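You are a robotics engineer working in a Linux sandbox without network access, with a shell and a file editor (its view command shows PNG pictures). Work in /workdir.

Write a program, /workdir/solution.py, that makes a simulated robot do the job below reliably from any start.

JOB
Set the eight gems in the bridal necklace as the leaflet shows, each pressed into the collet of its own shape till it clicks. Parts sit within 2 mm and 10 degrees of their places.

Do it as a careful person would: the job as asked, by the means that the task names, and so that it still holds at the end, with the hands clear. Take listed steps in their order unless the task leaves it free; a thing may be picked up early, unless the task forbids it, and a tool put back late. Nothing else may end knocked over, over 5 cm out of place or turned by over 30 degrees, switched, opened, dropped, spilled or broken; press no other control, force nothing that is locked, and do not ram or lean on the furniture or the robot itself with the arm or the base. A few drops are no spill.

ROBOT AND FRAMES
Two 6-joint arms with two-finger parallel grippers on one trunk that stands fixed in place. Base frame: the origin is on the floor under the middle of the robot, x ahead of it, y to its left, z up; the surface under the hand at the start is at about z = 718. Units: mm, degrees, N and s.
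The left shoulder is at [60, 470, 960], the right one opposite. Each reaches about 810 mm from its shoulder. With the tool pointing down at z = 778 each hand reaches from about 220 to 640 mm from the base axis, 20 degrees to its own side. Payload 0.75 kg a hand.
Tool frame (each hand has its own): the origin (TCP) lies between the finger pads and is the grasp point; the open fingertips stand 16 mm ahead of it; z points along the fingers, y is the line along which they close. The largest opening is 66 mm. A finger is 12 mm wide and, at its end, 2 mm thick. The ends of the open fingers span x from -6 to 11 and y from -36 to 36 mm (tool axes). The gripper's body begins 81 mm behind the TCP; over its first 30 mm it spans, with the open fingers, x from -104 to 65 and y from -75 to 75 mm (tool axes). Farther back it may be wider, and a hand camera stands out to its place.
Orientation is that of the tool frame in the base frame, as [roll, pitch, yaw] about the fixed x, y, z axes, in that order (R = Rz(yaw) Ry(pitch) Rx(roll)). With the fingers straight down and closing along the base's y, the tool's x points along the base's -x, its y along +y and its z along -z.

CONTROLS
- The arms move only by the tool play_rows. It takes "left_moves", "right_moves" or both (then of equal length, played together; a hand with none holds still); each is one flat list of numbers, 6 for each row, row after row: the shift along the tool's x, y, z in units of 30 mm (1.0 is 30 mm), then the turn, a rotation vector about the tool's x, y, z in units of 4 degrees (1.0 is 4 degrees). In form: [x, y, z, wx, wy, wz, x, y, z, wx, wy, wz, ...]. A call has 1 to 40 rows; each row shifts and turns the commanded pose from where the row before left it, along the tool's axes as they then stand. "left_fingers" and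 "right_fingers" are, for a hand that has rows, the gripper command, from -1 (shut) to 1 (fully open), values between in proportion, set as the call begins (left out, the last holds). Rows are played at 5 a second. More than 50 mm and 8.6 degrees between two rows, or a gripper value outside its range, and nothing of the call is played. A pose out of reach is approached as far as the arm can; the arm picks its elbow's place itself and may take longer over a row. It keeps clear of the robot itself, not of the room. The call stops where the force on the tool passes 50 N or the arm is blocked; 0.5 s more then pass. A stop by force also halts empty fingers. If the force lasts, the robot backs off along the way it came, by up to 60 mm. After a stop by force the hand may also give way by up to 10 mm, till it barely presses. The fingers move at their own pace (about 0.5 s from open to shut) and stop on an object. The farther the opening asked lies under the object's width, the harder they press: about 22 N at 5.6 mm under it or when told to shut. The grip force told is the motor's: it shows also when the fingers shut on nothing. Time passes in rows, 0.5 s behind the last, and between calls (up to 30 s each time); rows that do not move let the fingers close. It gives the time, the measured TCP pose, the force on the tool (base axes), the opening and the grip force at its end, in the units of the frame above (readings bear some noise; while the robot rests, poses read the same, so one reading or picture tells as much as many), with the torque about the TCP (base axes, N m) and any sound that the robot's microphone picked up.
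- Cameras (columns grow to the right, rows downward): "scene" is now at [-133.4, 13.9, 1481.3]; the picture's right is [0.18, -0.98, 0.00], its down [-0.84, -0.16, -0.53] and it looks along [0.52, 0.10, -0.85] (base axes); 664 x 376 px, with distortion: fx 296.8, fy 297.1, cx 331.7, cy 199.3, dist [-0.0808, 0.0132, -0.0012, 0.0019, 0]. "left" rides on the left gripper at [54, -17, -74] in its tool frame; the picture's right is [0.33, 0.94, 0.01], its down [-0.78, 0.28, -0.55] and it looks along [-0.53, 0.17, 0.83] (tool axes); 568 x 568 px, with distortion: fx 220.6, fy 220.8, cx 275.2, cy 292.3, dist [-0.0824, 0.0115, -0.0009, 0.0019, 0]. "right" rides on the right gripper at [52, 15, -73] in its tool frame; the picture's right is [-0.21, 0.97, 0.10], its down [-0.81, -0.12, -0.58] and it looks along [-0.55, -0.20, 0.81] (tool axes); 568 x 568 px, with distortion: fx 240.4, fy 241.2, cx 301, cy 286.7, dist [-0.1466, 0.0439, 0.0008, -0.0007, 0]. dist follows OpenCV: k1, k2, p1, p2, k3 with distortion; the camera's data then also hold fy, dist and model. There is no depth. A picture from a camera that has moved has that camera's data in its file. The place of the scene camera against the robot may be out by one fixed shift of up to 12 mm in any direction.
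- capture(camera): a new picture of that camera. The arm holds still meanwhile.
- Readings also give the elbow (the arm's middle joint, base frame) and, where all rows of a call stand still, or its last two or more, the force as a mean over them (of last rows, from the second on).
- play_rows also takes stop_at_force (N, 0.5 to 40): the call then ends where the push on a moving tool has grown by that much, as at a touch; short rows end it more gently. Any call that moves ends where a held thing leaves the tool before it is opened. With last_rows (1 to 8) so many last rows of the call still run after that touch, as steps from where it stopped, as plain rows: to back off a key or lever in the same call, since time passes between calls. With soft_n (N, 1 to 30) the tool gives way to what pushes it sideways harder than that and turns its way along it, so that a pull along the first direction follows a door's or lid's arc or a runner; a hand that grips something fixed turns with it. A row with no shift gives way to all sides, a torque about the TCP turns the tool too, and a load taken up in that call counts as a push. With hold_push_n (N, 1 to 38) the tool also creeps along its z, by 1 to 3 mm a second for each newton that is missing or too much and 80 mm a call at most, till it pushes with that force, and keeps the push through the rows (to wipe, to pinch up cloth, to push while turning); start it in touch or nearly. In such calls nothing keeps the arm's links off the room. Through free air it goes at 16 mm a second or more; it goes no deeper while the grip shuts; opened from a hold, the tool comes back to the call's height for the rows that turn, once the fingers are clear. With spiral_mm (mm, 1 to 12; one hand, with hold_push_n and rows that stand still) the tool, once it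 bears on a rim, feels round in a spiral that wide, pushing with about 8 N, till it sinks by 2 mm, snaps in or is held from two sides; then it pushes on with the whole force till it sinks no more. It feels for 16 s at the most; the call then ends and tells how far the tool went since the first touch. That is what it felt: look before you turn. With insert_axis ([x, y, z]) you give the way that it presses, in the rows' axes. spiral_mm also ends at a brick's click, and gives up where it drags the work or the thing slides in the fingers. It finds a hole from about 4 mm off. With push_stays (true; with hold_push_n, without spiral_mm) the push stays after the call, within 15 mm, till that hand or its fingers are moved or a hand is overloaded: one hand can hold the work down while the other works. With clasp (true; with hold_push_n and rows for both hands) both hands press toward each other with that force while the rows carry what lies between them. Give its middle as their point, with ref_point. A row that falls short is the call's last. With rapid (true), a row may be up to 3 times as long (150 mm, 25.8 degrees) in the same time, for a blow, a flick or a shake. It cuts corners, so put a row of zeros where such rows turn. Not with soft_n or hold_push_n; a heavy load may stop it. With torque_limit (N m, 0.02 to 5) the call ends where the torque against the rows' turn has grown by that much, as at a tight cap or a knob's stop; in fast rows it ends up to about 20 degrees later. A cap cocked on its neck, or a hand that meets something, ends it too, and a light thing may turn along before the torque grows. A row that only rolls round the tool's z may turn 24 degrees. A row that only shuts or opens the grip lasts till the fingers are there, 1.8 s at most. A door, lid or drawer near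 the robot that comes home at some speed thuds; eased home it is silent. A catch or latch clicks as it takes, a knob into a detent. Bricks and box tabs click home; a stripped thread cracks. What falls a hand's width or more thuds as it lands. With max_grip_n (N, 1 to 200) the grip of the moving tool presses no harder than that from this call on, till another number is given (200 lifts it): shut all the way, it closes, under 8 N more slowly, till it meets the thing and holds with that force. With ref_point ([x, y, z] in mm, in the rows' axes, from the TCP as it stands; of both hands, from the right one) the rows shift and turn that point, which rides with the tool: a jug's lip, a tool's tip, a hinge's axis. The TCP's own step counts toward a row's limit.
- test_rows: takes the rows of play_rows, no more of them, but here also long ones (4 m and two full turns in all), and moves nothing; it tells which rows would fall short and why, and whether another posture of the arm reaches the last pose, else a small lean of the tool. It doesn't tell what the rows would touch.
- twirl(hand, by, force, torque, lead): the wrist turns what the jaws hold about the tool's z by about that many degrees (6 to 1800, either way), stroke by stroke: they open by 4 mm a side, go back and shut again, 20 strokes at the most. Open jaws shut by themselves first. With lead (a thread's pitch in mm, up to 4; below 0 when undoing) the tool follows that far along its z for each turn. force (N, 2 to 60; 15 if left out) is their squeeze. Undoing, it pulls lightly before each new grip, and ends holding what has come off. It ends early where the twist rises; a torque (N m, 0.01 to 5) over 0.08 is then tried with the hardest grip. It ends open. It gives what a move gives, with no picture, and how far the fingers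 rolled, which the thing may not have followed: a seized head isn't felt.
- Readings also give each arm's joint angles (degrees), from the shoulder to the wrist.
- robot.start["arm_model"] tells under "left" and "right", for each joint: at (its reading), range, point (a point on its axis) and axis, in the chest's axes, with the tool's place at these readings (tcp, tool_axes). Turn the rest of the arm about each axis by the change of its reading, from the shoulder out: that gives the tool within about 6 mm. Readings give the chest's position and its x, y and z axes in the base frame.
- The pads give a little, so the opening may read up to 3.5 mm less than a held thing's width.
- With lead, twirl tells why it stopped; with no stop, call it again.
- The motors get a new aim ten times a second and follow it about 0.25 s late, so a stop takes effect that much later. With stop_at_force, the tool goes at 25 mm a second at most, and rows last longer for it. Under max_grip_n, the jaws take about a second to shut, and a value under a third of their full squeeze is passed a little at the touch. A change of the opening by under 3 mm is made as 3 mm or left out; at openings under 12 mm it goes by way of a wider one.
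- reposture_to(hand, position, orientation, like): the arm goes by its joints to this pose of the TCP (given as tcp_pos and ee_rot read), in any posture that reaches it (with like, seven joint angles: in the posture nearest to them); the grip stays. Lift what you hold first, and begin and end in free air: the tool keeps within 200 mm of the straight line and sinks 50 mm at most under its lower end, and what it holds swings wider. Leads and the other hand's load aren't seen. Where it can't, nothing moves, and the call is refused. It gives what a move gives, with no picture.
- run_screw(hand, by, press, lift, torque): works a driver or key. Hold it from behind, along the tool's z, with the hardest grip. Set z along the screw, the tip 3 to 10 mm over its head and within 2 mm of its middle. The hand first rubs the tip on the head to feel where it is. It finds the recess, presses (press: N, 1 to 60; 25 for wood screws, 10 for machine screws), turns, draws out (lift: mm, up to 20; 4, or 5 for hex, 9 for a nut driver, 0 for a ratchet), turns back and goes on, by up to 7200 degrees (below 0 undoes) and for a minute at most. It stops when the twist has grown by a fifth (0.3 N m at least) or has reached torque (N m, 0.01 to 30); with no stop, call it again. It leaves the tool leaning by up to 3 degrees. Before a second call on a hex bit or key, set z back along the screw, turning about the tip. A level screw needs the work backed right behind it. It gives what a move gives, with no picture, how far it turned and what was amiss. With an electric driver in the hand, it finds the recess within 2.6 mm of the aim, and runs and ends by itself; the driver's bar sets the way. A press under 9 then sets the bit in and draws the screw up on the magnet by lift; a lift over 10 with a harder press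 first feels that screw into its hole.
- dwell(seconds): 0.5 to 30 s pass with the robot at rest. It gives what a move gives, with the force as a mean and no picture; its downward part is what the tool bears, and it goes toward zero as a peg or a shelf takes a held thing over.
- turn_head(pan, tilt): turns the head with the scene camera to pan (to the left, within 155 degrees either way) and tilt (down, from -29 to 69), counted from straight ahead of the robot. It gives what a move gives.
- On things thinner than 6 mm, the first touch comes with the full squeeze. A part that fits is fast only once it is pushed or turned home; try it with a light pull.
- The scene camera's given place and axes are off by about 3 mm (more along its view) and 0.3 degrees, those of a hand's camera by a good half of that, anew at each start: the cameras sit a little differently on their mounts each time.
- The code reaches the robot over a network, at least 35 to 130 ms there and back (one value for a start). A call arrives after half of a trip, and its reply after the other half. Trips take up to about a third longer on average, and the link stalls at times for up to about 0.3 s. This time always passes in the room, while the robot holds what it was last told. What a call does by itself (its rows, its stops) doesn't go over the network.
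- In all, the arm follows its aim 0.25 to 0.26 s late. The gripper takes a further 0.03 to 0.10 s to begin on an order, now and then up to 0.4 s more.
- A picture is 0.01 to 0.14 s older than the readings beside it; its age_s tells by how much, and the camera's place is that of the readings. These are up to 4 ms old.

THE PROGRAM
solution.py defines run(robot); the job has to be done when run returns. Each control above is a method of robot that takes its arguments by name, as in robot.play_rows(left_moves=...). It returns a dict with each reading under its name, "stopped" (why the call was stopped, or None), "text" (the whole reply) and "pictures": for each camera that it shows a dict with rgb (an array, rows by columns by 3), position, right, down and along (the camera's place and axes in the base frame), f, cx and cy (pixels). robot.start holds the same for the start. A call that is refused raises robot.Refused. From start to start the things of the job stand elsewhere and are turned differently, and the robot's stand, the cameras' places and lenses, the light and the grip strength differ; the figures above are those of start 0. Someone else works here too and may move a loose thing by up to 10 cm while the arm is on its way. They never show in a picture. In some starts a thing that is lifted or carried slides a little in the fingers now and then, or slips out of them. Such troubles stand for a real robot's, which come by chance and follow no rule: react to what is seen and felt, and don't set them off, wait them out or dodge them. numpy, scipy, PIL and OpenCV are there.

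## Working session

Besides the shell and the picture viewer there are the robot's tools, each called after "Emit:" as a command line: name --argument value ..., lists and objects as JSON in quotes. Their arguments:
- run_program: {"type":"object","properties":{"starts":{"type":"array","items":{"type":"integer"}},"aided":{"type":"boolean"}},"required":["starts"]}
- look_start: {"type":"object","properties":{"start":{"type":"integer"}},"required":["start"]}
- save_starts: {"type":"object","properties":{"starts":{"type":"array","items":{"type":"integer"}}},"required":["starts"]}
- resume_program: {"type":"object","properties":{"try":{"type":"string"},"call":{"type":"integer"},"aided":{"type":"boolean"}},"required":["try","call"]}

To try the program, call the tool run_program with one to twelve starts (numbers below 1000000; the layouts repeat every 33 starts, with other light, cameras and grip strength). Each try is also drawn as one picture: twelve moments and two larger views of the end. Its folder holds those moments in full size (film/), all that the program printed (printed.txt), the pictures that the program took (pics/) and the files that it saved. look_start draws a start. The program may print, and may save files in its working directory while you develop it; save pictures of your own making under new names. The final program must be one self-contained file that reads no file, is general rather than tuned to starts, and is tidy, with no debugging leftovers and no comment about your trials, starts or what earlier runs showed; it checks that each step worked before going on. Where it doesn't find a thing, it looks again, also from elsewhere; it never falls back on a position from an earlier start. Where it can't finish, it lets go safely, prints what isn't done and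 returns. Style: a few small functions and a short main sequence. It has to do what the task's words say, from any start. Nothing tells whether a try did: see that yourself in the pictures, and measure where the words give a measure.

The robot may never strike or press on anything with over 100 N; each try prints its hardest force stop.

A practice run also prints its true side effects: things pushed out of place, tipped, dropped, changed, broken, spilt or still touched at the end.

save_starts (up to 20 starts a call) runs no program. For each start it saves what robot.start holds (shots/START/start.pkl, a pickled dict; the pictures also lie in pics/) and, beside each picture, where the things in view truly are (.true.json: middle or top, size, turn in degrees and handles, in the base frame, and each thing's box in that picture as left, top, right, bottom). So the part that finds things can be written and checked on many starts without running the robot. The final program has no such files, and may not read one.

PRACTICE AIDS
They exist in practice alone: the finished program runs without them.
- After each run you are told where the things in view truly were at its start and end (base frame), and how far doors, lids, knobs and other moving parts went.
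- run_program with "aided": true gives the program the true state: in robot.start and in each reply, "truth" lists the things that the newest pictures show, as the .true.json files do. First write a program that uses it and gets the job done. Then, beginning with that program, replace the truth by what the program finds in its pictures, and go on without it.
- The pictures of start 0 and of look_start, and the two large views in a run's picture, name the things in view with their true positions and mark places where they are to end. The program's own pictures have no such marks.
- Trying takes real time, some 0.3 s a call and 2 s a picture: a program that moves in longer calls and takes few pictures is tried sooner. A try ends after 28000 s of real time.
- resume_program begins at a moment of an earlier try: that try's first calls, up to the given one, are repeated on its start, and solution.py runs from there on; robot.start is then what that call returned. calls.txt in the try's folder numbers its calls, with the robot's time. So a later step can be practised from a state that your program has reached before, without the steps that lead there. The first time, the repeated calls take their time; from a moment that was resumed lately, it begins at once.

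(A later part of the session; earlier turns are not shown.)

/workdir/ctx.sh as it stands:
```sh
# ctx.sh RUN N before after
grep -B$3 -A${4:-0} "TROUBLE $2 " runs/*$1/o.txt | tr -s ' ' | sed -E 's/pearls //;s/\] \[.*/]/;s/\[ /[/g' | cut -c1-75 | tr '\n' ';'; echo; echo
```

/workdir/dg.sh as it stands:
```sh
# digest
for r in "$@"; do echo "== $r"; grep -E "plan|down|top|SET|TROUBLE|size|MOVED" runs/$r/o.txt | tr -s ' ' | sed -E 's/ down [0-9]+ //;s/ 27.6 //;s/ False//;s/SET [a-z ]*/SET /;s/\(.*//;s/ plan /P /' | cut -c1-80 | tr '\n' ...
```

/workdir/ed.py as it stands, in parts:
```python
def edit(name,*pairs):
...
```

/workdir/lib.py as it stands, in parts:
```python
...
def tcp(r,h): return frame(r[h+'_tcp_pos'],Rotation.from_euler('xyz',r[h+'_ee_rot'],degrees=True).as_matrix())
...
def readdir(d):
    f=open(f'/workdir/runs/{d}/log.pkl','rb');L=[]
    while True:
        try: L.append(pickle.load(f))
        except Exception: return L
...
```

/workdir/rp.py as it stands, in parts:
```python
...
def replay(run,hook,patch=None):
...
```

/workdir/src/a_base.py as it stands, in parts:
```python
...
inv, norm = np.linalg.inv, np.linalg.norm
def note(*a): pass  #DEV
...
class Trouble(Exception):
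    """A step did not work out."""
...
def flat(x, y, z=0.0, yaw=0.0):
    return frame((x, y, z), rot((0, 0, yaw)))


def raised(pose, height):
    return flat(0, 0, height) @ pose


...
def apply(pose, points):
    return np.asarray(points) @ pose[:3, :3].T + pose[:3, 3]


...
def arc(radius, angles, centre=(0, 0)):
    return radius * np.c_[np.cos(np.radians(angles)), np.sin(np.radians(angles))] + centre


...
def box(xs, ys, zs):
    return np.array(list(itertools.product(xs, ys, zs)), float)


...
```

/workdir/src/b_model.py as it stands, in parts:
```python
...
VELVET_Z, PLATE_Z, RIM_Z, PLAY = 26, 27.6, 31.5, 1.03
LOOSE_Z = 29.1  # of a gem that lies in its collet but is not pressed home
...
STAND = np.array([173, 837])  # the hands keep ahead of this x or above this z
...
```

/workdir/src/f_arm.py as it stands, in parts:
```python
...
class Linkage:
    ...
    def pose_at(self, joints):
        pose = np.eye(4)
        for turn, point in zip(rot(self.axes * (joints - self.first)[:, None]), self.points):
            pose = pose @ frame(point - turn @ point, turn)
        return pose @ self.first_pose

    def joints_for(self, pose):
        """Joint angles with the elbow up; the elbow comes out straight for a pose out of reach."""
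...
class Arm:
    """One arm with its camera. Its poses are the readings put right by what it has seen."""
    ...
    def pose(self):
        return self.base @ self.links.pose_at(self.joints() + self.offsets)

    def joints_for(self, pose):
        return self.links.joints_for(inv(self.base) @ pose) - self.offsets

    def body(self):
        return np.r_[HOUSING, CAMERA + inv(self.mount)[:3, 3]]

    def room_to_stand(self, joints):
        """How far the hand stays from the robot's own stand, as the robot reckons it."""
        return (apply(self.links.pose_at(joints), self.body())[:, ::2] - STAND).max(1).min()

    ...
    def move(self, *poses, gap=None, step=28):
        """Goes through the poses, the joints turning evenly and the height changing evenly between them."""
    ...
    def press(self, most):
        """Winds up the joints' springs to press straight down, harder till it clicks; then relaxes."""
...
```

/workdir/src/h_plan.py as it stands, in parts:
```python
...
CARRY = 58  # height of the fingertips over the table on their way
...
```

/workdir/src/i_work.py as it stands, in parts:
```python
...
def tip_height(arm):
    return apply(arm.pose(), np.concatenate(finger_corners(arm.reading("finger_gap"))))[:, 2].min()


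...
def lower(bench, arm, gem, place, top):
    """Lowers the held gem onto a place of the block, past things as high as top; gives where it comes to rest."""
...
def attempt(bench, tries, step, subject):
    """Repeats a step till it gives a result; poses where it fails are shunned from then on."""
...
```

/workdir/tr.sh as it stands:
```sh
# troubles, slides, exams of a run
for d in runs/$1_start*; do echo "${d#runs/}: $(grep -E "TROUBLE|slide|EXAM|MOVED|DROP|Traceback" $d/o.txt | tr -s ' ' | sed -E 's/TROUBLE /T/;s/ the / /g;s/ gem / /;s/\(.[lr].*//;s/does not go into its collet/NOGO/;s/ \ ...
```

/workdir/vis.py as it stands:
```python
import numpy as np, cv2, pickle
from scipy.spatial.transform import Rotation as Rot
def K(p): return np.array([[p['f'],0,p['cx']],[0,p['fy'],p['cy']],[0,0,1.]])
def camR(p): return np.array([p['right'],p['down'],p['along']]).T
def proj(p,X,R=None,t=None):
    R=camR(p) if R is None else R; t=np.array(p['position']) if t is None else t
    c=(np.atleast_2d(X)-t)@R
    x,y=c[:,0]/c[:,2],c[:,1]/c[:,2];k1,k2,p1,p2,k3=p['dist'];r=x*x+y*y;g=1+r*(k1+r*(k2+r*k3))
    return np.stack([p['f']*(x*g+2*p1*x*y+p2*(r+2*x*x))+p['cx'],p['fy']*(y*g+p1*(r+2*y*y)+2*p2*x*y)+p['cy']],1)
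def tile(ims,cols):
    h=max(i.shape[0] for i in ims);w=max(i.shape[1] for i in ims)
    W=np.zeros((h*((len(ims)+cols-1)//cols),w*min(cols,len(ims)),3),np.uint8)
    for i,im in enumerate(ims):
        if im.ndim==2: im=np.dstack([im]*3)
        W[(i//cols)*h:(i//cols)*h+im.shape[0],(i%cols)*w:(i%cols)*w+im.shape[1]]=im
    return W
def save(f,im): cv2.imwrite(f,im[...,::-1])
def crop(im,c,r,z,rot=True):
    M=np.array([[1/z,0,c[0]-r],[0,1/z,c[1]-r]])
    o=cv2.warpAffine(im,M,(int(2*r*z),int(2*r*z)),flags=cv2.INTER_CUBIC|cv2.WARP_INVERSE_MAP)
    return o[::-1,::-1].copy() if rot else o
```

```bash
cd /workdir; export OMP_NUM_THREADS=1; python t66.py 030 031 033 2>&1 | tail -40; ./dg.sh 033_start3017; ./ctx.sh 033_start3017 277 30 2
```

```text
030220 168 ro 20 [-1.0, 0.6, 4.5] (np.float64(4.3), 3.0, 1)
030220 178 ro 20 [-1.7, 0.7, 4.4] (np.float64(3.9), 3.0, 1)
030220 189 ro 20 [-1.1, 0.0, 4.3] (np.float64(4.3), 3.0, 1)
030222 88 dr 0 [-1.2, -1.3, 4.2] (np.float64(3.1), 3.0, 0)
030222 97 dr 0 [-1.6, -1.1, 4.2] (np.float64(3.1), 3.0, 1)
030222 105 dr 0 [2.1, 0.2, 3.2] (np.float64(1.4), 3.0, 4)
030222 138 dr 10 [-0.9, -1.0, 3.2] (np.float64(0.6), 3.0, 2)
030222 144 dr 10 [-0.9, -0.8, 2.9] (np.float64(0.6), 3.0, 3)
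030222 248 sq 28 [-0.4, -0.1, 4.3] (np.float64(0.8), 1.0, 1)
030223 66 ov 10 [0.3, -0.3, 2.6] (np.float64(1.0), 3.0, 1)
030223 244 sq 0 [1.5, 2.4, 3.8] (np.float64(2.3), 4.0, 1)
030223 300 sq 10 [0.7, -0.2, 3.1] (np.float64(1.1), 2.0, 1)
030224 113 dr 20 [-1.0, 0.4, 3.3] (np.float64(1.7), 2.0, 1)
030224 122 dr 20 [-1.1, 0.4, 3.2] (np.float64(0.5), 2.0, 1)
030224 132 dr 20 [-1.3, 0.4, 3.1] (np.float64(1.0), 2.0, 2)
030224 303 sq -7 [0.3, 0.3, 2.8] (np.float64(0.9), 1.0, 0)
030224 456 sm 34 [-1.5, -0.1, 4.0] (np.float64(2.0), 4.0, 0)
031205 351 sm 28 [-0.5, -0.6, 2.8] (np.float64(1.4), 1.0, 0)
031212 117 dr 28 [-0.2, 0.4, 2.5] (np.float64(0.9), 1.0, 0)
031212 152 ro 34 [0.5, 1.6, 6.7] (np.float64(0.7), 1.0, 0)
031212 159 ro 34 [0.4, 1.7, 6.9] (np.float64(0.7), 1.0, 0)
031212 165 ro 34 [0.2, 1.7, 7.0] (np.float64(0.5), 1.0, 0)
031212 203 ro 0 [0.1, 0.3, 3.5] (np.float64(0.5), 1.0, 1)
031215 205 ro 34 [-3.2, 4.2, 7.9] (np.float64(6.2), 3.0, 1)
031215 215 ro 34 [0.3, 0.3, 5.9] (np.float64(1.6), 1.0, 1)
031215 339 sq 38 [-0.3, -0.3, 3.3] (np.float64(0.2), 1.0, 1)
031225 126 dr 20 [0.3, 0.4, 2.7] (np.float64(1.7), 2.0, 0)
031225 349 sm 0 [1.0, -0.0, 2.5] (np.float64(2.0), 1.0, 0)
031226 272 sq 10 [-1.5, -0.3, 3.8] (np.float64(2.5), 3.0, 3)
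031228 287 sm 0 [0.6, 0.4, 4.1] (np.float64(0.3), 1.0, 2)
031228 380 sm 10 [0.9, -0.2, 3.6] (np.float64(1.2), 1.0, 0)
031228 390 sm 10 [0.8, -0.2, 3.6] (np.float64(0.6), 1.0, 0)
0333017 115 dr 28 [-1.2, 3.1, 5.4] (np.float64(3.3), 4.0, 1)
0333017 125 dr 28 [-1.4, 1.0, 5.2] (np.float64(1.6), 4.0, 1)
0333017 132 dr 28 [-1.1, 1.2, 5.4] (np.float64(2.6), 4.0, 1)
0333017 199 ro 34 [-0.2, 0.8, 3.9] (np.float64(0.5), 1.0, 1)
0333017 205 ro 34 [-0.2, 0.9, 3.9] (np.float64(0.6), 1.0, 1)
0333017 211 ro 34 [-0.1, 0.9, 3.9] (np.float64(0.5), 1.0, 1)
0333017 274 ro 20 [-0.4, 0.3, 4.2] (np.float64(0.7), 1.0, 0)
190 167 [1.23 2.   3.14 4.2  7.  ]
== 033_start3017
size left 1.034 1.041 [-9.5 11.9 11.1];size right 1.034 1.035 [-0.1 -1.1 14.6];P oval 4.8 left 90 28 0 ;ov l[-0.5 -0.4 2.4] 0; top 0.4;SET 75 128.2;P drop 3.4 left 0 28 0 ;dr l[-1.2 3.1 5.4] 0;dr l[-1.4 1. 5.2] 0;dr l[-1.1 1.2 5.4] 0;dr l 26 [-0.7 1.1 1.2] 0;TROUBLE 142 the drop gem does not go into its collet;P drop 1.7 right 0 20 0 ;dr r[ 0.2 -0.2 1.7] 0; top 0.6;SET 179 317.4;P round 10.3 right 0 34 0 ;ro r[-0.2 0.8 3.9] 0;ro r[-0.2 0.9 3.9] 0;ro r[-0.1 0.9 3.9] 0;ro r 26 [-0.8 1.1 2.9] 0;TROUBLE 220 the round gem does not go into its collet;P round 0.6 right 15 0 240 ;ro r[0.4 0.5 1.9] 0; top 0.7;SET 251 428.5;P round 3.5 right 15 28 330 ;P round 3.3 right 15 20 0 ;ro r[-0.4 0.3 4.2] 0;TROUBLE 277 the right arm stopped: stopped in row 29 ;TROUBLE 284 the round gem is not what lies there;
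 look 242 right 0.72 ag 0.87 True [-0.1 -0.1 -0. ]; down 242 ro r 27.6 [0.4 0.5 1.9] 0 False; look 246 right 0.78 ag 0.92 True [0.4 0.3 0. ]; settle [1.89 0.84 1.61]; settle [0.05 0.05 -0.14]; top 0.7; push 7 [1.6 1.2 17.5];SET round 251 428.5; plan round 3.5 right 15 28 330 (-39, -21.35, 27.6, 330); look 253 right 0.52 ag 0.87 True [-4.7 -0.8 -1.4]; found 253 1.00 0.61 [-2.95 4.87 0. ] 10.1; plan round 3.3 right 15 20 0 (-39, -21.35, 27.6, 60); look 255 right 0.46 ag 0.95 True [-3.8 -0.2 -1.6]; found 255 1.00 0.70 [0.06 -0.25 0. ] 0.3; look 257 right 0.43 ag 0.86 True [-0. -0.2 0.2]; found 257 1.00 0.31 [-0. -0.03 0. ] -0.9; settle [-0.13 -1.53 -0.8 ]; touch 0.5 [-17.6 -12.1 11.5]; found 261 0.98 0.37 [0.68 -0.44 0. ] 0.5; settle [-0.62 -0.15 -0.43]; grip -0.9 32.5; held 264 1.00 [-1.41 -0.25] 0.2 [-0.11 -0.36 20.41]; look 267 right 0.44 ag 1.00 True [1. -1.4 -0.3]; settle [-0.12 -1.05 -0.92]; look 269 right 0.44 ag 0.99 True [-0.5 0.1 -0.2]; settle [-0.96 -0.87 -2.01]; settle [0.9 0.73 1.71]; settle [-0.21 0.18 0.46]; look 274 right 0.44 ag 0.99 True [-0.1 -0.9 0.2]; down 274 ro r 27.6 [-0.4 0.3 4.2] 0 False;TROUBLE 277 the right arm stopped: stopped in row 29 (right hand): the held; look 279 right 0.54 ag 0.97 True [0.3 0.6 0.1]; look 281 right 0.83 ag 0.96 True [0.3 -0.3 0.2];
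```

```bash
cd /workdir; export OMP_NUM_THREADS=1; cat lib.py | head -60; cat rp.py | head -40; grep -n "" runs/033_start7013/o.txt | sed -n '/TROUBLE 234/,/EXAM 258/p' | cut -c1-200
```

```text
import glob,pickle,json,time,os,sys
for _f in sorted(glob.glob('/workdir/src/*.py')): exec(compile(open(_f).read(),_f,'exec'))
from vis import tile,save,crop
np.set_printoptions(suppress=True,linewidth=200,precision=2)
def tcp(r,h): return frame(r[h+'_tcp_pos'],Rotation.from_euler('xyz',r[h+'_ee_rot'],degrees=True).as_matrix())
def mkview(pic,r,h):
    v=View(pic);v.tool=inv(v.read)@tcp(r,h)
    for f in finger_corners(r[h+'_finger_gap']): v.hide(v.tool,f,5)
    return v
def draw_gem(v,kind,P,r=42,z=4.5,rgb=None):
    c=v.pixels(P,np.array([[0,0,6.]]))[0];im=crop(np.clip(v.rgb if rgb is None else rgb,0,255).astype(np.uint8),c,r,z,False)
    for p in (outline_of(v,P,gem_corners(kind),36)[1]-c+r)*z: cv2.circle(im,tuple((p*16).round().astype(int)),14,(0,0,255),-1,cv2.LINE_AA,4)
    return im[::-1,::-1].copy()
def label(im,t,y=14): cv2.putText(im,t,(3,y),0,.45,(255,255,0),1,cv2.LINE_AA);return im
def readlog(run):
    f=open(glob.glob(f'/workdir/runs/{run:03d}_*/log.pkl')[0],'rb');L=[]
    while True:
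        try: L.append(pickle.load(f))
        except EOFError: return L
def readdir(d):
    f=open(f'/workdir/runs/{d}/log.pkl','rb');L=[]
    while True:
        try: L.append(pickle.load(f))
        except Exception: return L
class Replay:
    """plays a log back to the program"""
    class Refused(Exception): pass
    def __init__(s,d):
        s.L=readdir(d);s.start=s.last=s.L[0][2];s.n=0
    def __getattr__(s,name):
        def call(**kw):
            s.n+=1;n,k,r=s.L[s.n];assert n==name,(s.n,n,name);s.last=r;return r
        return call
def survey_views(d):
    """bench and localised views of a logged survey"""
    def skip(bench,arm,*a):
        r=arm.robot
        while r.L[r.n+1][0]!='capture': r.n+=1
        arm.reply=r.L[r.n][2]
    g=find_block.__globals__;old=g['overlook'];g['overlook']=skip
    R=Replay(d);b=Bench(R);find_block(b);g['overlook']=old;V=[];R.n=0
    while True:
        nx=[k['camera'] for n,k,r in R.L[R.n+1:] if n=='capture']
        if not nx or len(V)==12: break
        arm=b.arms[nx[0]=='right'];skip(b,arm);V.append(b.look(arm))
    T=list({(t['name'],tuple(t['centre'])):t for n,k,r in R.L[:R.n+1] for t in r.get('truth',[]) if 'gem' in t['name']}.values())
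    return b,V,T
def joint_log(d,side):
    """n, commanded joints, read joints, joint torques (Nm), force"""
    L=readdir(d);K=Linkage(L[0][2],side);P=K.pose_at(K.first);out=[]
    for i,(n,k,r) in enumerate(L):
        if n!='play_rows' or side+'_moves' not in k: continue
        for row in np.reshape(k[side+'_moves'],(-1,6)): P=P@frame(row[:3]*30,rot(row[3:]*4))
        q=K.joints_for(tcp(r,side));T=K.pose_at(q)
        J=np.array([np.r_[np.degrees(K.pose_at(q+s)[:3,3]-T[:3,3])/1000,rotvec(K.pose_at(q+s)@inv(T))]/.01 for s in .01*np.eye(6)])
        out.append((i,K.joints_for(P),q,-J@np.r_[r[side+'_force'],r[side+'_wrist_torque']],np.array(r[side+'_force'])))
        if r['stopped']: break
    return out
def view_at(L,i):
    h=L[i][1]['camera'];last=[r for _,_,r in L[:i] if 'left_force' in r][-1];v=mkview(L[i][2]['pictures'][h],last,h);v.last=last;v.h=h;v.n=i;return v
"""replay(run, hook): runs the run's own solution on its log; hook(args, frame locals) on each note"""
import sys,glob,pickle,os,numpy as np
from lib import Replay
class Done(BaseException): pass
def replay(run,hook,patch=None):
    d=glob.glob(f'/workdir/runs/*{run}')[0];s=open(d+'/solution.py').read();s=s[:s.index('import pickle, time as _time')]
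    G={};exec(compile(s,'sol','exec'),G);R=Replay(os.path.basename(d))
    G['Logged']=lambda r:r
    G['note']=lambda *a:hook(a,sys._getframe(1).f_locals,G,R)
    if patch: patch(G)
    try: G['run'](R)
    except Done: pass
    except (AssertionError,IndexError) as e: print(run,'replay ended',R.n,repr(e)[:60])
230:TROUBLE 234 a pose is too near the robot's stand
231:    look 236 left pearls 0.00 ag 0.00 False [0. 0. 0.] [-0.  0.  0.]
232:    look 238 left pearls 0.00 ag 0.00 False [0. 0. 0.] [-0. -0.  0.]
233:TROUBLE 239 the left arm stopped: it fell short
234:TROUBLE 240 the left arm stopped: it fell short
235:    look 242 left pearls 0.00 ag 0.00 False [0. 0. 0.] [ 0. -0. -0.]
236:TROUBLE 243 the left arm stopped: it fell short
237:    look 245 left pearls 0.00 ag 0.00 False [0. 0. 0.] [ 0. -0. -0.]
238:TROUBLE 246 the left arm stopped: it fell short
239:    look 248 left pearls 0.00 ag 0.00 False [0. 0. 0.] [-0.  0. -0.]
240:TROUBLE 249 the left arm stopped: it fell short
241:    look 251 left pearls 0.00 ag 0.00 False [0. 0. 0.] [ 0. -0.  0.]
242:TROUBLE 252 the left arm stopped: it fell short
243:    look 254 left pearls 0.00 ag 0.00 False [0. 0. 0.] [0. 0. 0.]
244:    look 256 left pearls 0.00 ag 0.00 False [0. 0. 0.] [0. 0. 0.]
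245:    look 258 left pearls 0.41 ag 0.71 True [ -7.4 -11.6  -1.1] [-0.4 -0.3  1.5]
246:EXAM 258 square 0 0.92 [0.47 0.69]
```

```bash
cd /workdir; cat runs/03[013]_*/o.txt | grep " top " | awk '{print $2}' | sort -n | awk '{a[NR]=$1} END{print NR; for(i=1;i<=5;i++) printf "%s ",a[i]; printf "... %s ... ",a[int(NR/2)]; for(i=NR-14;i<=NR;i++) printf "%s ",a[i]; print ""}'; for d in runs/03[013]_*; do grep -E "plan|down.* 27.6" $d/o.txt | sed -E 's/.*plan.*/|/;s/.*27.6 \[(.*)\].*/[\1]/' | tr -s ' ' | tr -d '\n' | tr '|' '\n' | grep '\]\['; done
```

```text
141
-0.8 -0.6 -0.3 -0.2 -0.2 ... 0.4 ... 0.8 0.8 0.8 0.8 0.9 0.9 0.9 0.9 0.9 1.0 1.0 1.0 1.1 1.1 1.4 
[-0.6 -2.7 4.1][-0.3 0.1 2. ]
[2.4 1.1 4.7][3.8 0.2 4.8][3.2 1.3 4.7]
[-1. 0.6 4.5][-1.7 0.7 4.4][-1.1 0. 4.3]
[-1.2 -1.3 4.2][-1.6 -1.1 4.2][2.1 0.2 3.2]
[-0.9 -1. 3.2][-0.9 -0.8 2.9][-0.6 -0.4 2.4]
[1.5 2.4 3.8][0.1 0.5 1.7]
[-1. 0.4 3.3][-1.1 0.4 3.2][-1.3 0.4 3.1]
[-1.5 -0.1 4. ][-2.6 0.5 1.9]
[0.5 1.6 6.7][0.4 1.7 6.9][0.2 1.7 7. ]
[-3.2 4.2 7.9][0.3 0.3 5.9]
[-1.5 -0.3 3.8][ 0.7 -0.4 1.9]
[ 0.9 -0.2 3.6][ 0.8 -0.2 3.6]
[-1.2 3.1 5.4][-1.4 1. 5.2][-1.1 1.2 5.4]
[-0.2 0.8 3.9][-0.2 0.9 3.9][-0.1 0.9 3.9]
```

```bash
cd /workdir; export OMP_NUM_THREADS=1; cat > t67.py <<'E'
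from lib import *
from rp import replay
L=readdir('033_start7013')
for i in (239,240,243,246): print(i,[l for l in L[i][2]['text'].splitlines() if 'reach' in l][0][:330])
def patch(G):
    old=G['Arm'].follow
    def f(s,path,*a,**k):
        if 232<=s.robot.n<=257: print(s.robot.n+1,[round(s.room_to_stand(j)) for j in path][::2],s.links.pose_at(path[-1])[:3,3].round())
        return old(s,path,*a,**k)
    G['Arm'].follow=f
replay('033_start7013',lambda *a:None,patch)
E
python t67.py
```

```text
239 left hand out of reach, approached as far as the arm can: row 3 (row 3: the arm would meet the robot's body; short by 3.0 mm and 6.0 degrees)
240 left hand out of reach, approached as far as the arm can: row 3 (row 3: the arm would meet the robot's body; short by 1.0 mm and 4.0 degrees)
243 left hand out of reach, approached as far as the arm can: row 11 (row 11: the arm would meet the robot's body; short by 2.0 mm and 6.0 degrees)
246 left hand out of reach, approached as far as the arm can: row 11 (row 11: the arm would meet the robot's body; short by 0.0 mm and 5.0 degrees)
233 [177, 152, 121, 96, 66, 48] [226. 281. 782.]
235 [26, 10] [197. 286. 747.]
235 [34, 31, 29, 24, 20] [243. 290. 790.]
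237 [18, 18, 17, 17, 17, 25, 33, 32, 29] [227. 292. 790.]
239 [29, 34, 29, 18, 22, 22, 24, 25, 25, 24, 22, 19, 16, 16, 10, 17, 28, 17, 13] [224. 296. 788.]
240 [32, 34, 30, 21, 17, 18, 18, 18] [243. 290. 790.]
241 [33, 33, 24, 17, 18, 18, 18, 18] [243. 290. 790.]
243 [19, 19, 19, 19, 19, 22] [226. 293. 790.]
244 [19, 19, 18, 18, 18] [243. 290. 790.]
246 [19, 17, 14, 12, 10, 18] [232. 290. 790.]
247 [15, 10, 14, 15, 18] [243. 290. 790.]
249 [18, 18, 18, 19, 19, 19] [226. 293. 790.]
250 [19, 19, 19, 18, 18] [243. 290. 790.]
252 [19, 17, 14, 12, 10, 18] [232. 290. 790.]
253 [18, 10, 14, 15, 18] [243. 290. 790.]
255 [18, 19, 20, 21, 23, 25, 24, 25, 25] [232. 296. 789.]
257 [25, 24, 23, 21, 27, 25, 23, 20, 20, 20, 16, 11, 15, 8, 14, 26, 20, 9, 20] [224. 296. 788.]
All eight gems are set.
```

```bash
cd /workdir; export OMP_NUM_THREADS=1; cat > t68.py <<'E'
from lib import *
L=readdir('033_start7013')
class R: start=L[0][2]
arm=Arm(R,'left',[])
for i in (239,240,243,246,249,252):
    P=tcp(L[i][2],'left');B=apply(P,arm.body());k=np.argsort((B[:,::2]-STAND).max(1))[:3]
    rows=np.reshape(L[i][1]['left_moves'],(-1,6));n=int(re.search(r'row (\d+)',[l for l in L[i][2]['text'].splitlines() if 'reach' in l][0])[1])
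    print(i,P[:3,3].round(),L[i][2]['left_ee_rot'],rows[n-1].round(1),L[i][2]['left_joint angles']);print('   ',[(arm.body()[j].round().tolist(),B[j].round().tolist()) for j in k])
E
python t68.py; grep -l "meet the robot" runs/*/calls.txt | head -20
```

```text
239 [226. 293. 790.] [178.4, 5.9, -94.1] [-0.1  0.1 -0.1 -0.2  0.2  1.5] [49.3, 9.3, 0.0, 140.0, -5.1, 36.0, 139.5]
    [([37.0, 75.0, -81.0], [150.0, 253.0, 869.0]), ([-30.0, 75.0, -81.0], [155.0, 320.0, 875.0]), ([62.0, -3.0, -64.0], [226.0, 224.0, 847.0])]
240 [226. 294. 789.] [177.8, 5.1, -101.6] [-0.   0.   0.   0.   0.1  1.4] [48.9, 9.1, 0.0, 140.4, -4.6, 35.3, 131.2]
    [([37.0, 75.0, -81.0], [147.0, 265.0, 869.0]), ([-30.0, 75.0, -81.0], [160.0, 330.0, 875.0]), ([62.0, -3.0, -64.0], [217.0, 226.0, 847.0])]
243 [229. 293. 790.] [-179.1, -0.1, -127.3] [ 0.   0.1  0.  -0.  -0.  -1.5] [46.4, 6.7, 0.0, 143.9, 0.0, 28.5, 99.1]
    [([62.0, -3.0, -64.0], [193.0, 242.0, 854.0]), ([-30.0, 75.0, -81.0], [186.0, 363.0, 870.0]), ([37.0, 75.0, -81.0], [146.0, 309.0, 870.0])]
246 [234. 290. 791.] [177.6, 10.6, -130.1] [ 0.  -0.   0.   0.  -0.3 -1.4] [53.8, 10.1, 0.0, 139.1, -16.3, 36.7, 117.5]
    [([62.0, -3.0, -64.0], [191.0, 230.0, 842.0]), ([37.0, 75.0, -81.0], [145.0, 296.0, 867.0]), ([36.0, -3.0, -64.0], [207.0, 250.0, 847.0])]
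249 [229. 292. 790.] [-179.3, -0.1, -129.7] [ 0.   0.  -0.  -0.   0.  -1.4] [46.6, 6.9, 0.0, 143.6, 0.1, 28.8, 96.8]
    [([62.0, -3.0, -64.0], [190.0, 242.0, 854.0]), ([-30.0, 75.0, -81.0], [189.0, 363.0, 870.0]), ([37.0, 75.0, -81.0], [147.0, 312.0, 870.0])]
252 [234. 291. 791.] [177.7, 11.2, -128.2] [ 0.  -0.   0.   0.  -0.3 -1.4] [53.9, 10.2, 0.0, 139.0, -16.9, 37.3, 119.9]
    [([62.0, -3.0, -64.0], [193.0, 230.0, 841.0]), ([37.0, 75.0, -81.0], [145.0, 294.0, 866.0]), ([62.0, -3.0, -95.0], [190.0, 225.0, 872.0])]
```

```bash
cd /workdir; export OMP_NUM_THREADS=1; cat > t69.py <<'E'
from lib import *
P=[]
for d in sorted(glob.glob('runs/0[23]*_*/log.pkl')):
    L=readdir(d.split('/')[1])
    class R: start=L[0][2]
    for h in ('left','right'):
        arm=Arm(R,h,[]);b=arm.body()
        for n,k,r in L:
            if h+'_moves' in k: 
                B=apply(tcp(r,h),b);P+=B[B[:,0]<175].tolist()
P=np.array(P);pickle.dump(P,open('near.pkl','wb'))
for z in range(820,1100,15):
    q=P[(P[:,2]>=z)&(P[:,2]<z+15)]
    if len(q): print(z,len(q),q[np.argsort(q[:,0])[:3]].round().tolist())
E
timeout 550 python t69.py; ls runs/033_start7013 runs/033_start7013/film | head -40
```

```text
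850 8 [[154.0, 340.0, 862.0], [161.0, 40.0, 861.0], [170.0, -1.0, 864.0]]
865 36 [[145.0, 294.0, 866.0], [145.0, 296.0, 867.0], [146.0, 309.0, 870.0]]
880 16 [[153.0, 345.0, 892.0], [154.0, 74.0, 880.0], [160.0, 181.0, 881.0]]
895 26 [[143.0, 289.0, 896.0], [143.0, 291.0, 896.0], [146.0, 310.0, 900.0]]
910 4 [[166.0, 56.0, 911.0], [167.0, 27.0, 912.0], [169.0, 14.0, 912.0]]
970 12 [[131.0, 155.0, 984.0], [132.0, 129.0, 984.0], [133.0, 152.0, 984.0]]
985 170 [[130.0, 145.0, 986.0], [131.0, 119.0, 986.0], [132.0, 318.0, 999.0]]
1000 1511 [[104.0, 130.0, 1015.0], [110.0, -297.0, 1005.0], [112.0, -323.0, 1006.0]]
1015 1476 [[103.0, 156.0, 1016.0], [106.0, 150.0, 1018.0], [107.0, 124.0, 1017.0]]
1030 1517 [[108.0, -295.0, 1036.0], [110.0, -321.0, 1037.0], [110.0, -295.0, 1032.0]]
1045 1494 [[105.0, 155.0, 1047.0], [105.0, 129.0, 1046.0], [108.0, 149.0, 1048.0]]
1060 155 [[131.0, 228.0, 1060.0], [134.0, 222.0, 1062.0], [144.0, 354.0, 1061.0]]
1075 8 [[163.0, -355.0, 1076.0], [163.0, 348.0, 1075.0], [163.0, -381.0, 1076.0]]
runs/033_start7013:
calls.txt
film
film.png
fits.pkl
log.pkl
looks.pkl
o.txt
pics
printed.txt
shots.pkl
solution.py

runs/033_start7013/film:
00_0s.png
01_31s.png
02_62s.png
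03_100s.png
04_140s.png
05_178s.png
06_235s.png
07_295s.png
08_367s.png
09_461s.png
10_584s.png
11_719s.png
```

View /workdir/runs/033_start7013/film.png

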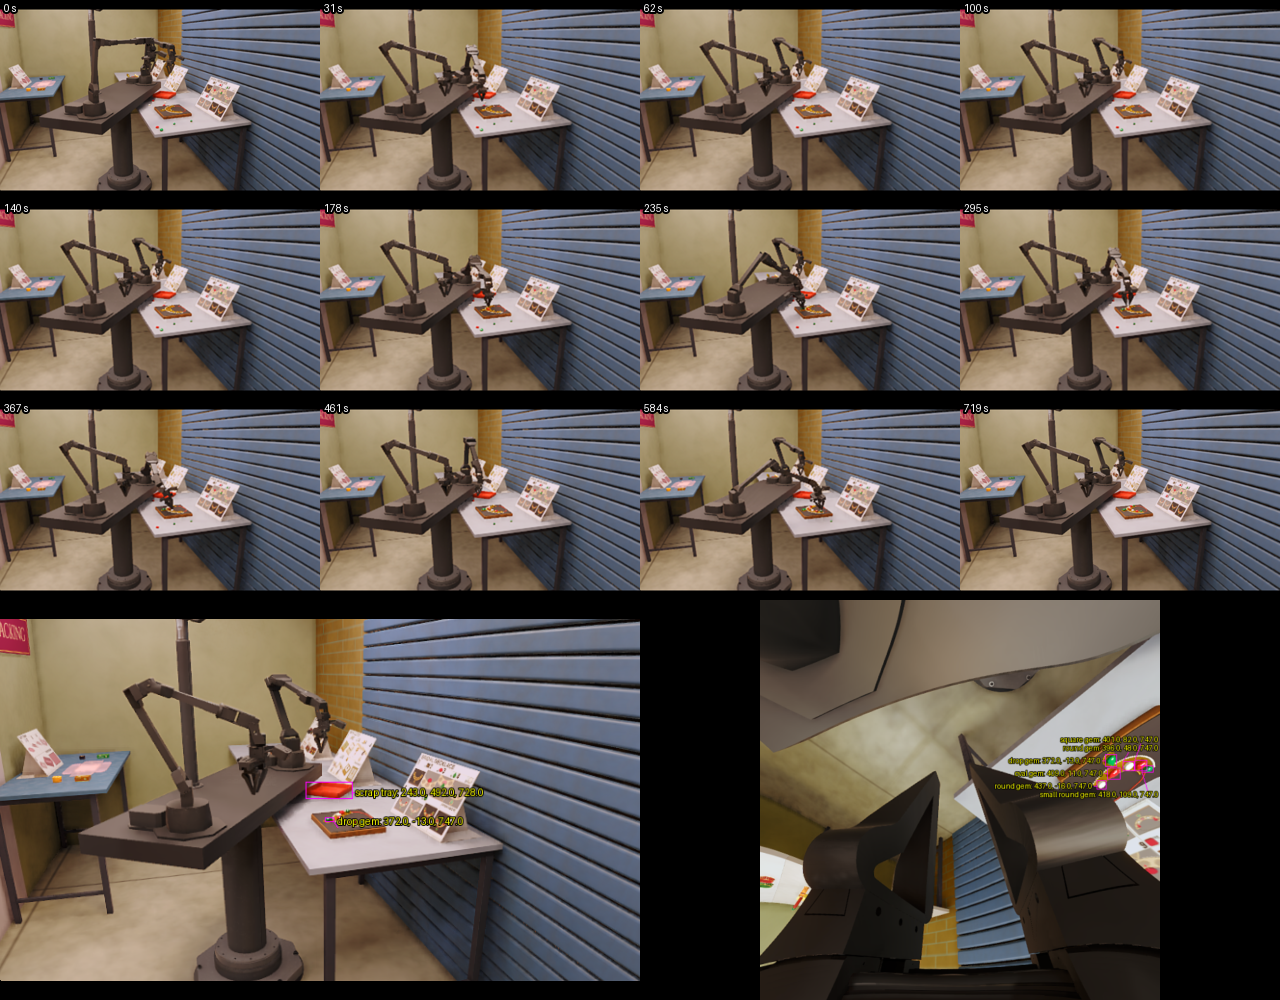

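```bash
cd /workdir; export OMP_NUM_THREADS=1; cat ed.py; cat > e.py <<'E'
from ed import edit
edit('b_','''CAMERA = box(''','''GUARD = box((-30, 37), (-75, 75), [-48])  # the robot keeps this much below the housing clear of itself
CAMERA = box(''')
edit('f_','''self.links.pose_at(joints), self.body())[:, ::2]''','''self.links.pose_at(joints), np.r_[self.body(), GUARD])[:, ::2]''')
edit('h_','''    room = arm.room_to_stand(arm.joints_for(pose)) if x < 400 else np.inf
    return flat(max(STAND[0] + 45 - x, 15 - room, 0), 0, max(bench.block[2, 3] + CARRY - z, 0)) @ pose
''','''    pose = flat(max(STAND[0] + 45 - x, 0), 0, max(bench.block[2, 3] + CARRY - z, 0)) @ pose
    lack = max(15 - arm.room_to_stand(arm.joints_for(pose)), 0) if x < 400 else 0
    return flat(lack, 0, lack) @ pose
''')
edit('i_','''a parked arm comes from above."""''','''the way is higher for a parked arm and by the stand."""''',
'''    arm.move(here, *[raised(there, 30)] * parked, there, gap=gap)
''','''    by_stand = min(here[0, 3], there[0, 3]) < STAND[0] + 110
    arm.move(raised(here, 30 * by_stand), raised(there, 30 * (by_stand or parked)), there, gap=gap)
''',
'''    for _ in range(3):
        *spot, height = lower(bench, arm, gem, place, RIM_Z)
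        if height < (LOOSE_Z + RIM_Z) / 2 or arm.clicked:
            return
        if norm(np.subtract(spot, place[:2])) < 0.8:
            break
    raise Trouble(f"the {gem.kind.name} gem does not go into its collet")
''','''    *spot, height = lower(bench, arm, gem, place, RIM_Z)
    if height > (LOOSE_Z + RIM_Z) / 2 and norm(np.subtract(spot, place[:2])) > 0.8 and not arm.clicked:
        lower(bench, arm, gem, place, RIM_Z)
''','attempt(bench, 15, advance','attempt(bench, 20, advance')
E
python e.py; cat build.py; ls dev; cat dev/exp11*
```

```text
def edit(name,*pairs):
    import glob
    f=glob.glob(f'/workdir/src/{name}*')[0];s=open(f).read()
    for a,b in zip(pairs[::2],pairs[1::2]):
        if isinstance(a,tuple):
            i=s.index(a[0]);j=s.index(a[1],i+1) if a[1] else len(s);s=s[:i]+b+s[j:]
        else:
            assert s.count(a)==1,(s.count(a),a);s=s.replace(a,b)
    open(f,'w').write(s)
import glob,sys
src=''.join(open(f).read() for f in sorted(glob.glob('/workdir/src/*.py')))
if len(sys.argv)>1:
    src+=''.join('\n'+open(f'/workdir/dev/{f}.py').read() for f in ['log']+sys.argv[1:])
else:
    src=''.join(l for l in src.splitlines(True) if '#DEV' not in l).rstrip()+'\n'
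open('/workdir/solution.py','w').write(src)
common.py
exp1.py
exp10.py
exp11.py
exp2.py
exp3.py
exp4.py
exp5.py
exp6.py
exp7.py
exp8.py
exp9.py
log.py
none.py
_carry = carry; _plan = plan; _done = set(); _L = LEANS
def plan(bench, gem, by=False):
    if len(bench.filled) in _done: return _plan(bench, gem, by)
    holds = [Hold(*h) for h in itertools.product(bench.arms, gem.kind.grips, (-46, -42, 38, 41, 44))]
    (c, turn), h = min(((best_turn(bench, gem.kind, h, gem.pose, np.eye(4), bench.others(gem)), h) for h in holds), key=lambda w: w[0])
    return (c, h, turn, Goal(0, (0, 0, 26, 0), 'rest')) if c < 9 else _plan(bench, gem, by)
def carry(bench, arm, gem, goal):
    if len(bench.filled) in _done: return _carry(bench, arm, gem, goal)
    _done.add(len(bench.filled))
    rng = np.random.default_rng(int(abs(gem.pose[0, 3]) * 10))
    seats = [s for k in KINDS for s in k.seats]; best = None
    for _ in range(600):
        x, y = seats[rng.integers(8)] + rng.uniform(-12, 12, 2)
        p = bench.on_block(x, y, rng.uniform(50, 56), rng.uniform(0, 360)) @ frame(axes=rot((0, rng.uniform(-62, 52), 0)) @ DOWN) @ frame(-TIP)
        up = (p @ inv(gem.grasp))[2, 2]
        if strain(bench, arm, p, 30, bench.others(gem)) < 9 and (best is None or up < best[0]): best = up, p
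    p = best[1]
    hover(bench, arm, raised(p, 10)); arm.move(p); gem.pose = bench.resting(arm.pose() @ inv(gem.grasp)); arm.grip(45); arm.grip(45); arm.look()
    note('DROP', arm.robot.n, gem.kind.name[:2], [(t['tilt'], *bench.block_place(np.array(t['centre'])).round().astype(int).tolist()) for t in arm.robot.last['truth'] if t['name'] == gem.kind.name + ' gem' and norm(t['centre'][:2] - gem.pose[:2, 3]) < 50])
    raise Trouble('dropped')
```

```bash
cd /workdir; export OMP_NUM_THREADS=1; cat > e.py <<'E'
from ed import edit
edit('g_','''self.presses = 0  # how often it was pressed where it lies now''','''self.presses_left = 2  # before it is taken out of its collet again''')
edit('i_','''    gem.presses = 0
''','''    gem.presses_left = 2
''','''    gem.presses += 1
''','''    gem.presses_left -= 1
''','''    if -5 < tip_height(arm) - top[2] < 2.2:
        arm.press(43)
    if not arm.clicked:
''','''    if -5 < tip_height(arm) - top[2] < 2.2:
        arm.press(43)
    else:
        gem.presses_left = 0  # it does not lie in the collet
    if not arm.clicked:
''','(gem.presses > 1 and not arm.clicked)','(gem.presses_left < 1 and not arm.clicked)')
E
python e.py; cat > dev/exp12.py <<'E'
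_carry = carry; _done = set()
def carry(bench, arm, gem, goal):
    if len(bench.filled) not in _done and goal.purpose == 'set':
        _done.add(len(bench.filled))
        rng = np.random.default_rng(int(abs(gem.pose[0, 3]) * 10))
        r, a, w = rng.uniform(1.5, 6), rng.uniform(0, 360), rng.choice([0, 0, 1]) * rng.uniform(-25, 25)
        gem.grasp = flat(*arc(r, [a])[0], 0, w) @ gem.grasp
        note('DROP', arm.robot.n, gem.kind.name[:2], round(r, 1), round(w))
    return _carry(bench, arm, gem, goal)
E
python build.py exp12
```

```text
(no output)
```

Emit:
run_program --starts '[7013,3017,4003,6010]' --aided true

```text
start 7013: the program ran to its end; ended at 1632 s after 747 calls; force stops 0; side effects: none; picture: runs/034_start7013/film.png
truly, at the start (base frame, mm): oval gem middle [320.0, 179.0, 719.0], turned -119.0 degrees; drop gem middle [436.0, -329.0, 719.0], turned 4.0 degrees; round gem middle [306.0, 270.0, 719.0], turned 159.0 degrees; round gem middle [197.0, 163.0, 719.0], turned -126.0 degrees; square gem middle [399.0, -296.0, 719.0], turned -97.0 degrees; square gem middle [189.0, 292.0, 719.0], turned 152.0 degrees; small round gem middle [594.0, -132.0, 719.0], turned 119.0 degrees; small round gem middle [491.0, -211.0, 719.0], turned -152.0 degrees; necklace setting block middle [423.0, 25.0, 729.0], turned -57.0 degrees; scrap tray middle [243.0, 492.0, 728.0], turned -100.0 degrees; leaflet middle [755.0, 131.0, 836.0], turned -56.0 degrees
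truly, at the end (base frame, mm): oval gem middle [400.0, 27.0, 747.0], turned 121.0 degrees; drop gem middle [365.0, 2.0, 747.0], turned -55.0 degrees; round gem middle [387.0, 63.0, 747.0], turned -88.0 degrees; square gem middle [391.0, 98.0, 747.0], turned -145.0 degrees; square gem middle [189.0, 288.0, 719.0], turned 163.0 degrees; scrap tray middle [243.0, 492.0, 728.0], turned -100.0 degrees; necklace setting block middle [425.0, 44.0, 729.0], turned -56.0 degrees
Stopped: a square gem could not be set. Not set: square, small round, small round

start 3017: the program ran to its end; ended at 1016 s after 542 calls; force stops 0; side effects: none; picture: runs/034_start3017/film.png
truly, at the start (base frame, mm): oval gem middle [399.0, 210.0, 718.0], turned 133.0 degrees; drop gem middle [581.0, 127.0, 718.0], turned -93.0 degrees; round gem middle [606.0, -163.0, 718.0], turned -21.0 degrees; round gem middle [597.0, -69.0, 718.0], turned -78.0 degrees; square gem middle [413.0, -220.0, 718.0], turned -158.0 degrees; square gem middle [612.0, -103.0, 718.0], turned 98.0 degrees; small round gem middle [525.0, 139.0, 718.0], turned 103.0 degrees; small round gem middle [414.0, 250.0, 718.0], turned 54.0 degrees; necklace setting block middle [451.0, -39.0, 728.0], turned -85.0 degrees; scrap tray middle [484.0, 403.0, 726.0], turned -102.0 degrees; leaflet middle [770.0, -117.0, 845.0], turned -82.0 degrees
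truly, at the end (base frame, mm): oval gem middle [430.0, -37.0, 747.0], turned -88.0 degrees; drop gem middle [385.0, -40.0, 747.0], turned -86.0 degrees; round gem middle [442.0, -75.0, 747.0], turned 4.0 degrees; round gem middle [437.0, 3.0, 747.0], turned -132.0 degrees; square gem middle [468.0, -101.0, 747.0], turned -88.0 degrees; square gem middle [458.0, 31.0, 747.0], turned -177.0 degrees; small round gem middle [487.0, 48.0, 747.0], turned 46.0 degrees; small round gem middle [498.0, -113.0, 747.0], turned 156.0 degrees; scrap tray middle [484.0, 403.0, 726.0], turned -102.0 degrees; stained dial middle [322.0, 715.0, 749.0], turned -51.0 degrees; onyx clock case middle [317.0, 711.0, 744.0], turned -51.0 degrees
All eight gems are set.

start 4003: the program ran to its end; ended at 853 s after 445 calls; force stops 0; side effects: none; picture: runs/034_start4003/film.png
truly, at the start (base frame, mm): oval gem middle [476.0, 176.0, 728.0], turned -148.0 degrees; drop gem middle [536.0, 184.0, 728.0], turned 180.0 degrees; round gem middle [376.0, -198.0, 728.0], turned -11.0 degrees; round gem middle [434.0, -335.0, 728.0], turned 81.0 degrees; square gem middle [331.0, 94.0, 728.0], turned 33.0 degrees; square gem middle [661.0, -95.0, 728.0], turned -178.0 degrees; small round gem middle [522.0, -249.0, 728.0], turned 17.0 degrees; necklace setting block middle [496.0, -46.0, 738.0], turned -78.0 degrees
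truly, at the end (base frame, mm): oval gem middle [486.0, -38.0, 758.0], turned 102.0 degrees; drop gem middle [439.0, -47.0, 758.0], turned -78.0 degrees; round gem middle [488.0, 5.0, 758.0], turned 94.0 degrees; round gem middle [504.0, -77.0, 758.0], turned 4.0 degrees; square gem middle [507.0, 38.0, 758.0], turned -78.0 degrees; square gem middle [534.0, -100.0, 758.0], turned -79.0 degrees; small round gem middle [568.0, -109.0, 758.0], turned 131.0 degrees; small round gem middle [535.0, 59.0, 758.0], turned -16.0 degrees; scrap tray middle [425.0, 465.0, 734.0], turned -64.0 degrees; knurled dome nut middle [344.0, 678.0, 789.0], turned -78.0 degrees; minute hand middle [364.0, 683.0, 778.0], turned -78.0 degrees; knurled ring nut middle [344.0, 678.0, 760.0], turned -78.0 degrees; stained dial middle [344.0, 678.0, 760.0], turned -78.0 degrees; onyx clock case middle [337.0, 677.0, 755.0], turned -78.0 degrees
All eight gems are set.

start 6010: the program ran to its end; ended at 942 s after 525 calls; force stops 0; side effects: none; picture: runs/034_start6010/film.png
truly, at the start (base frame, mm): oval gem middle [294.0, 245.0, 729.0], turned 151.0 degrees; drop gem middle [443.0, 213.0, 729.0], turned -98.0 degrees; round gem middle [562.0, 256.0, 729.0], turned 32.0 degrees; round gem middle [631.0, 46.0, 729.0], turned 107.0 degrees; square gem middle [498.0, -225.0, 729.0], turned -47.0 degrees; square gem middle [575.0, 179.0, 729.0], turned 31.0 degrees; small round gem middle [530.0, -141.0, 729.0], turned 88.0 degrees; necklace setting block middle [451.0, 64.0, 739.0], turned -81.0 degrees; scrap tray middle [449.0, 525.0, 737.0], turned -121.0 degrees
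truly, at the end (base frame, mm): oval gem middle [466.0, 6.0, 757.0], turned 109.0 degrees; drop gem middle [423.0, -7.0, 757.0], turned -73.0 degrees; round gem middle [464.0, 46.0, 757.0], turned -13.0 degrees; round gem middle [486.0, -28.0, 757.0], turned 77.0 degrees; square gem middle [516.0, -47.0, 757.0], turned 15.0 degrees; square gem middle [478.0, 78.0, 757.0], turned 104.0 degrees; small round gem middle [502.0, 101.0, 757.0], turned 141.0 degrees; small round gem middle [549.0, -52.0, 757.0], turned 114.0 degrees; scrap tray middle [449.0, 525.0, 737.0], turned -121.0 degrees
All eight gems are set.
```

```bash
cd /workdir; ./tr.sh 034; grep -n "" runs/034_start7013/o.txt | sed -n '/SET square/,$p' | grep -E "plan|slide|TROUBLE|found" | cut -c1-110 | head -30
```

```text
034_start3017: DROP 57 ov 2.7 2;T62 left arm stopped: stopped in row 8 (left hand): held thi;EXAM 70 oval 0 0.63;DROP 92 dr 3.8 0;T124 drop did not click;EXAM 131 drop 0 0.8;T144 drop did not click;EXAM 150 drop 0 0.82;DROP 222 ro 2.9 24;T225 right arm stopped: stopped in row 40 (right hand): held;EXAM 232 round 180 0.86;EXAM 255 round 90 0.79;EXAM 279 round 0 0.95;DROP 316 ro 5.4 -13;DROP 362 sq 4.2 0;DROP 389 sq 3.4 0;T418 square did not click;EXAM 425 square 0 0.75;DROP 445 sm 4.2 0;DROP 509 sm 4.5 4;
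034_start4003: DROP 57 ov 3.8 0;DROP 126 dr 1.6 0;DROP 173 ro 1.6 23;DROP 218 ro 3.8 0; slide inf 13.2 ;EXAM 264 square 0 0.97;DROP 276 sq 3.2 0; BLOCK MOVED 279 [517.45 -30.84 720.06] -79;DROP 310 sq 2.8 -8;DROP 351 sm 3.0 -4;DROP 423 sm 2.1 0;
034_start6010: DROP 61 ov 2.7 0;T92 oval did not click; BLOCK MOVED 94 [455.26 36.33 730.1 ] -79;EXAM 99 oval 0 0.65;DROP 120 dr 4.4 0;T153 drop did not click; BLOCK MOVED 155 [459.35 9.27 730.1 ] -74;EXAM 159 drop 0 0.8;DROP 183 ro 4.0 0;EXAM 217 round 0 0.98; slide 12.9 6.9 ; BLOCK MOVED 230 [477.96 7.86 730.1 ] -75;EXAM 234 round 0 0.96; slide 10.9 6.3 ;EXAM 248 round 0 0.95;DROP 259 ro 2.2 0;DROP 298 sq 1.7 -10;DROP 342 sq 3.4 0;T368 square did not click;EXAM 374 square 0 0.85;T392 square did not click;EXAM 398 square 0 0.91;DROP 458 sm 2.6 0;DROP 502 sm 3.4 0; BLOCK MOVED 514 [486.09 12.45 730.1 ] -73;
034_start7013: DROP 76 ov 2.7 0;DROP 116 dr 4.3 16;T133 a pose is out of right arm's reach;EXAM 140 drop 0 0.97;DROP 184 ro 4.9 0;DROP 214 ro 3.3 0;T243 round did not click;EXAM 251 round 0 0.86;DROP 315 sq 5.0 -11;T341 square did not click; BLOCK MOVED 343 [422.43 43.75 715.12] -56;EXAM 348 square 0 0.79;T363 square did not click;EXAM 370 square 0 0.69; slide 10.7 1.7 ;EXAM 442 square 0 0.44;T442 square is not what lies there; slide 15.0 1.7 ;EXAM 477 square 0 0.46;T477 square is not what lies there; slide 16.4 1.7 ;EXAM 510 square 0 0.51;T510 square is not what lies there; slide 19.3 1.7 ;EXAM 545 square 0 0.44;T545 square is not what lies there; slide 21.5 1.8 ;EXAM 578 square 0 0.46;T578 square is not what lies there; slide 24.2 2.0 ;EXAM 612 square 0 0.47;T612 square is not what lies there; slide inf 2.1 ;EXAM 646 square 0 0.42;T646 square is not what lies there; slide inf 2.2 ;EXAM 681 square 0 0.51;T681 square is not what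 lies there; slide inf 2.1 ;EXAM 714 square 0 0.48;T714 square is not what lies there; slide 14.1 1.9 ;T746 left arm stopped: it fell short;
403:  slide 10.7 1.7 ('left', array([56.68, 19.67]))
405:    found 429 0.92 0.97 [-3.73  4.22 -0.15] -2.1
407:    found 431 0.95 0.94 [ 0.28 -0.01  0.18] 1.5
413:TROUBLE 442 the square gem is not what lies there
429:  slide 15.0 1.7 ('left', array([56.68, 19.67]))
431:    found 462 0.95 0.97 [-1.07  2.68 -0.19] -2.9
433:    found 464 0.98 0.94 [-0.06 -0.11 -0.04] 3.0
441:TROUBLE 477 the square gem is not what lies there
457:  slide 16.4 1.7 ('left', array([56.68, 19.67]))
459:    found 497 0.92 0.96 [-1.47  1.84 -0.21] -3.5
461:    found 499 0.88 0.94 [ 0.24 -0.13  0.11] 3.4
467:TROUBLE 510 the square gem is not what lies there
483:  slide 19.3 1.7 ('left', array([56.68, 19.67]))
485:    found 530 0.94 0.97 [-1.31  1.97 -0.17] -2.7
487:    found 532 0.95 0.92 [ 0.27 -0.12  0.2 ] 3.3
495:TROUBLE 545 the square gem is not what lies there
511:  slide 21.5 1.8 ('left', array([56.68, 19.67]))
513:    found 565 0.83 0.97 [-0.81  1.78 -0.03] -2.0
515:    found 567 0.95 0.91 [-0.52 -0.19  0.1 ] 1.1
521:TROUBLE 578 the square gem is not what lies there
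537:  slide 24.2 2.0 ('left', array([49.66, 33.67]))
539:    found 598 0.92 0.97 [-1.38  2.13 -0.17] -3.1
541:    found 600 0.91 0.92 [ 0.4  -0.27  0.14] 3.3
548:TROUBLE 612 the square gem is not what lies there
564:  slide inf 2.1 ('left', array([56.68, 19.67]))
566:    found 632 0.97 0.95 [-1.3   2.11 -0.09] -2.1
568:    found 634 1.00 0.92 [ 0.15 -0.49  0.08] 1.1
575:TROUBLE 646 the square gem is not what lies there
591:  slide inf 2.2 ('left', array([56.68, 19.67]))
593:    found 666 0.86 0.95 [-1.07  1.82 -0.18] 0.6
```

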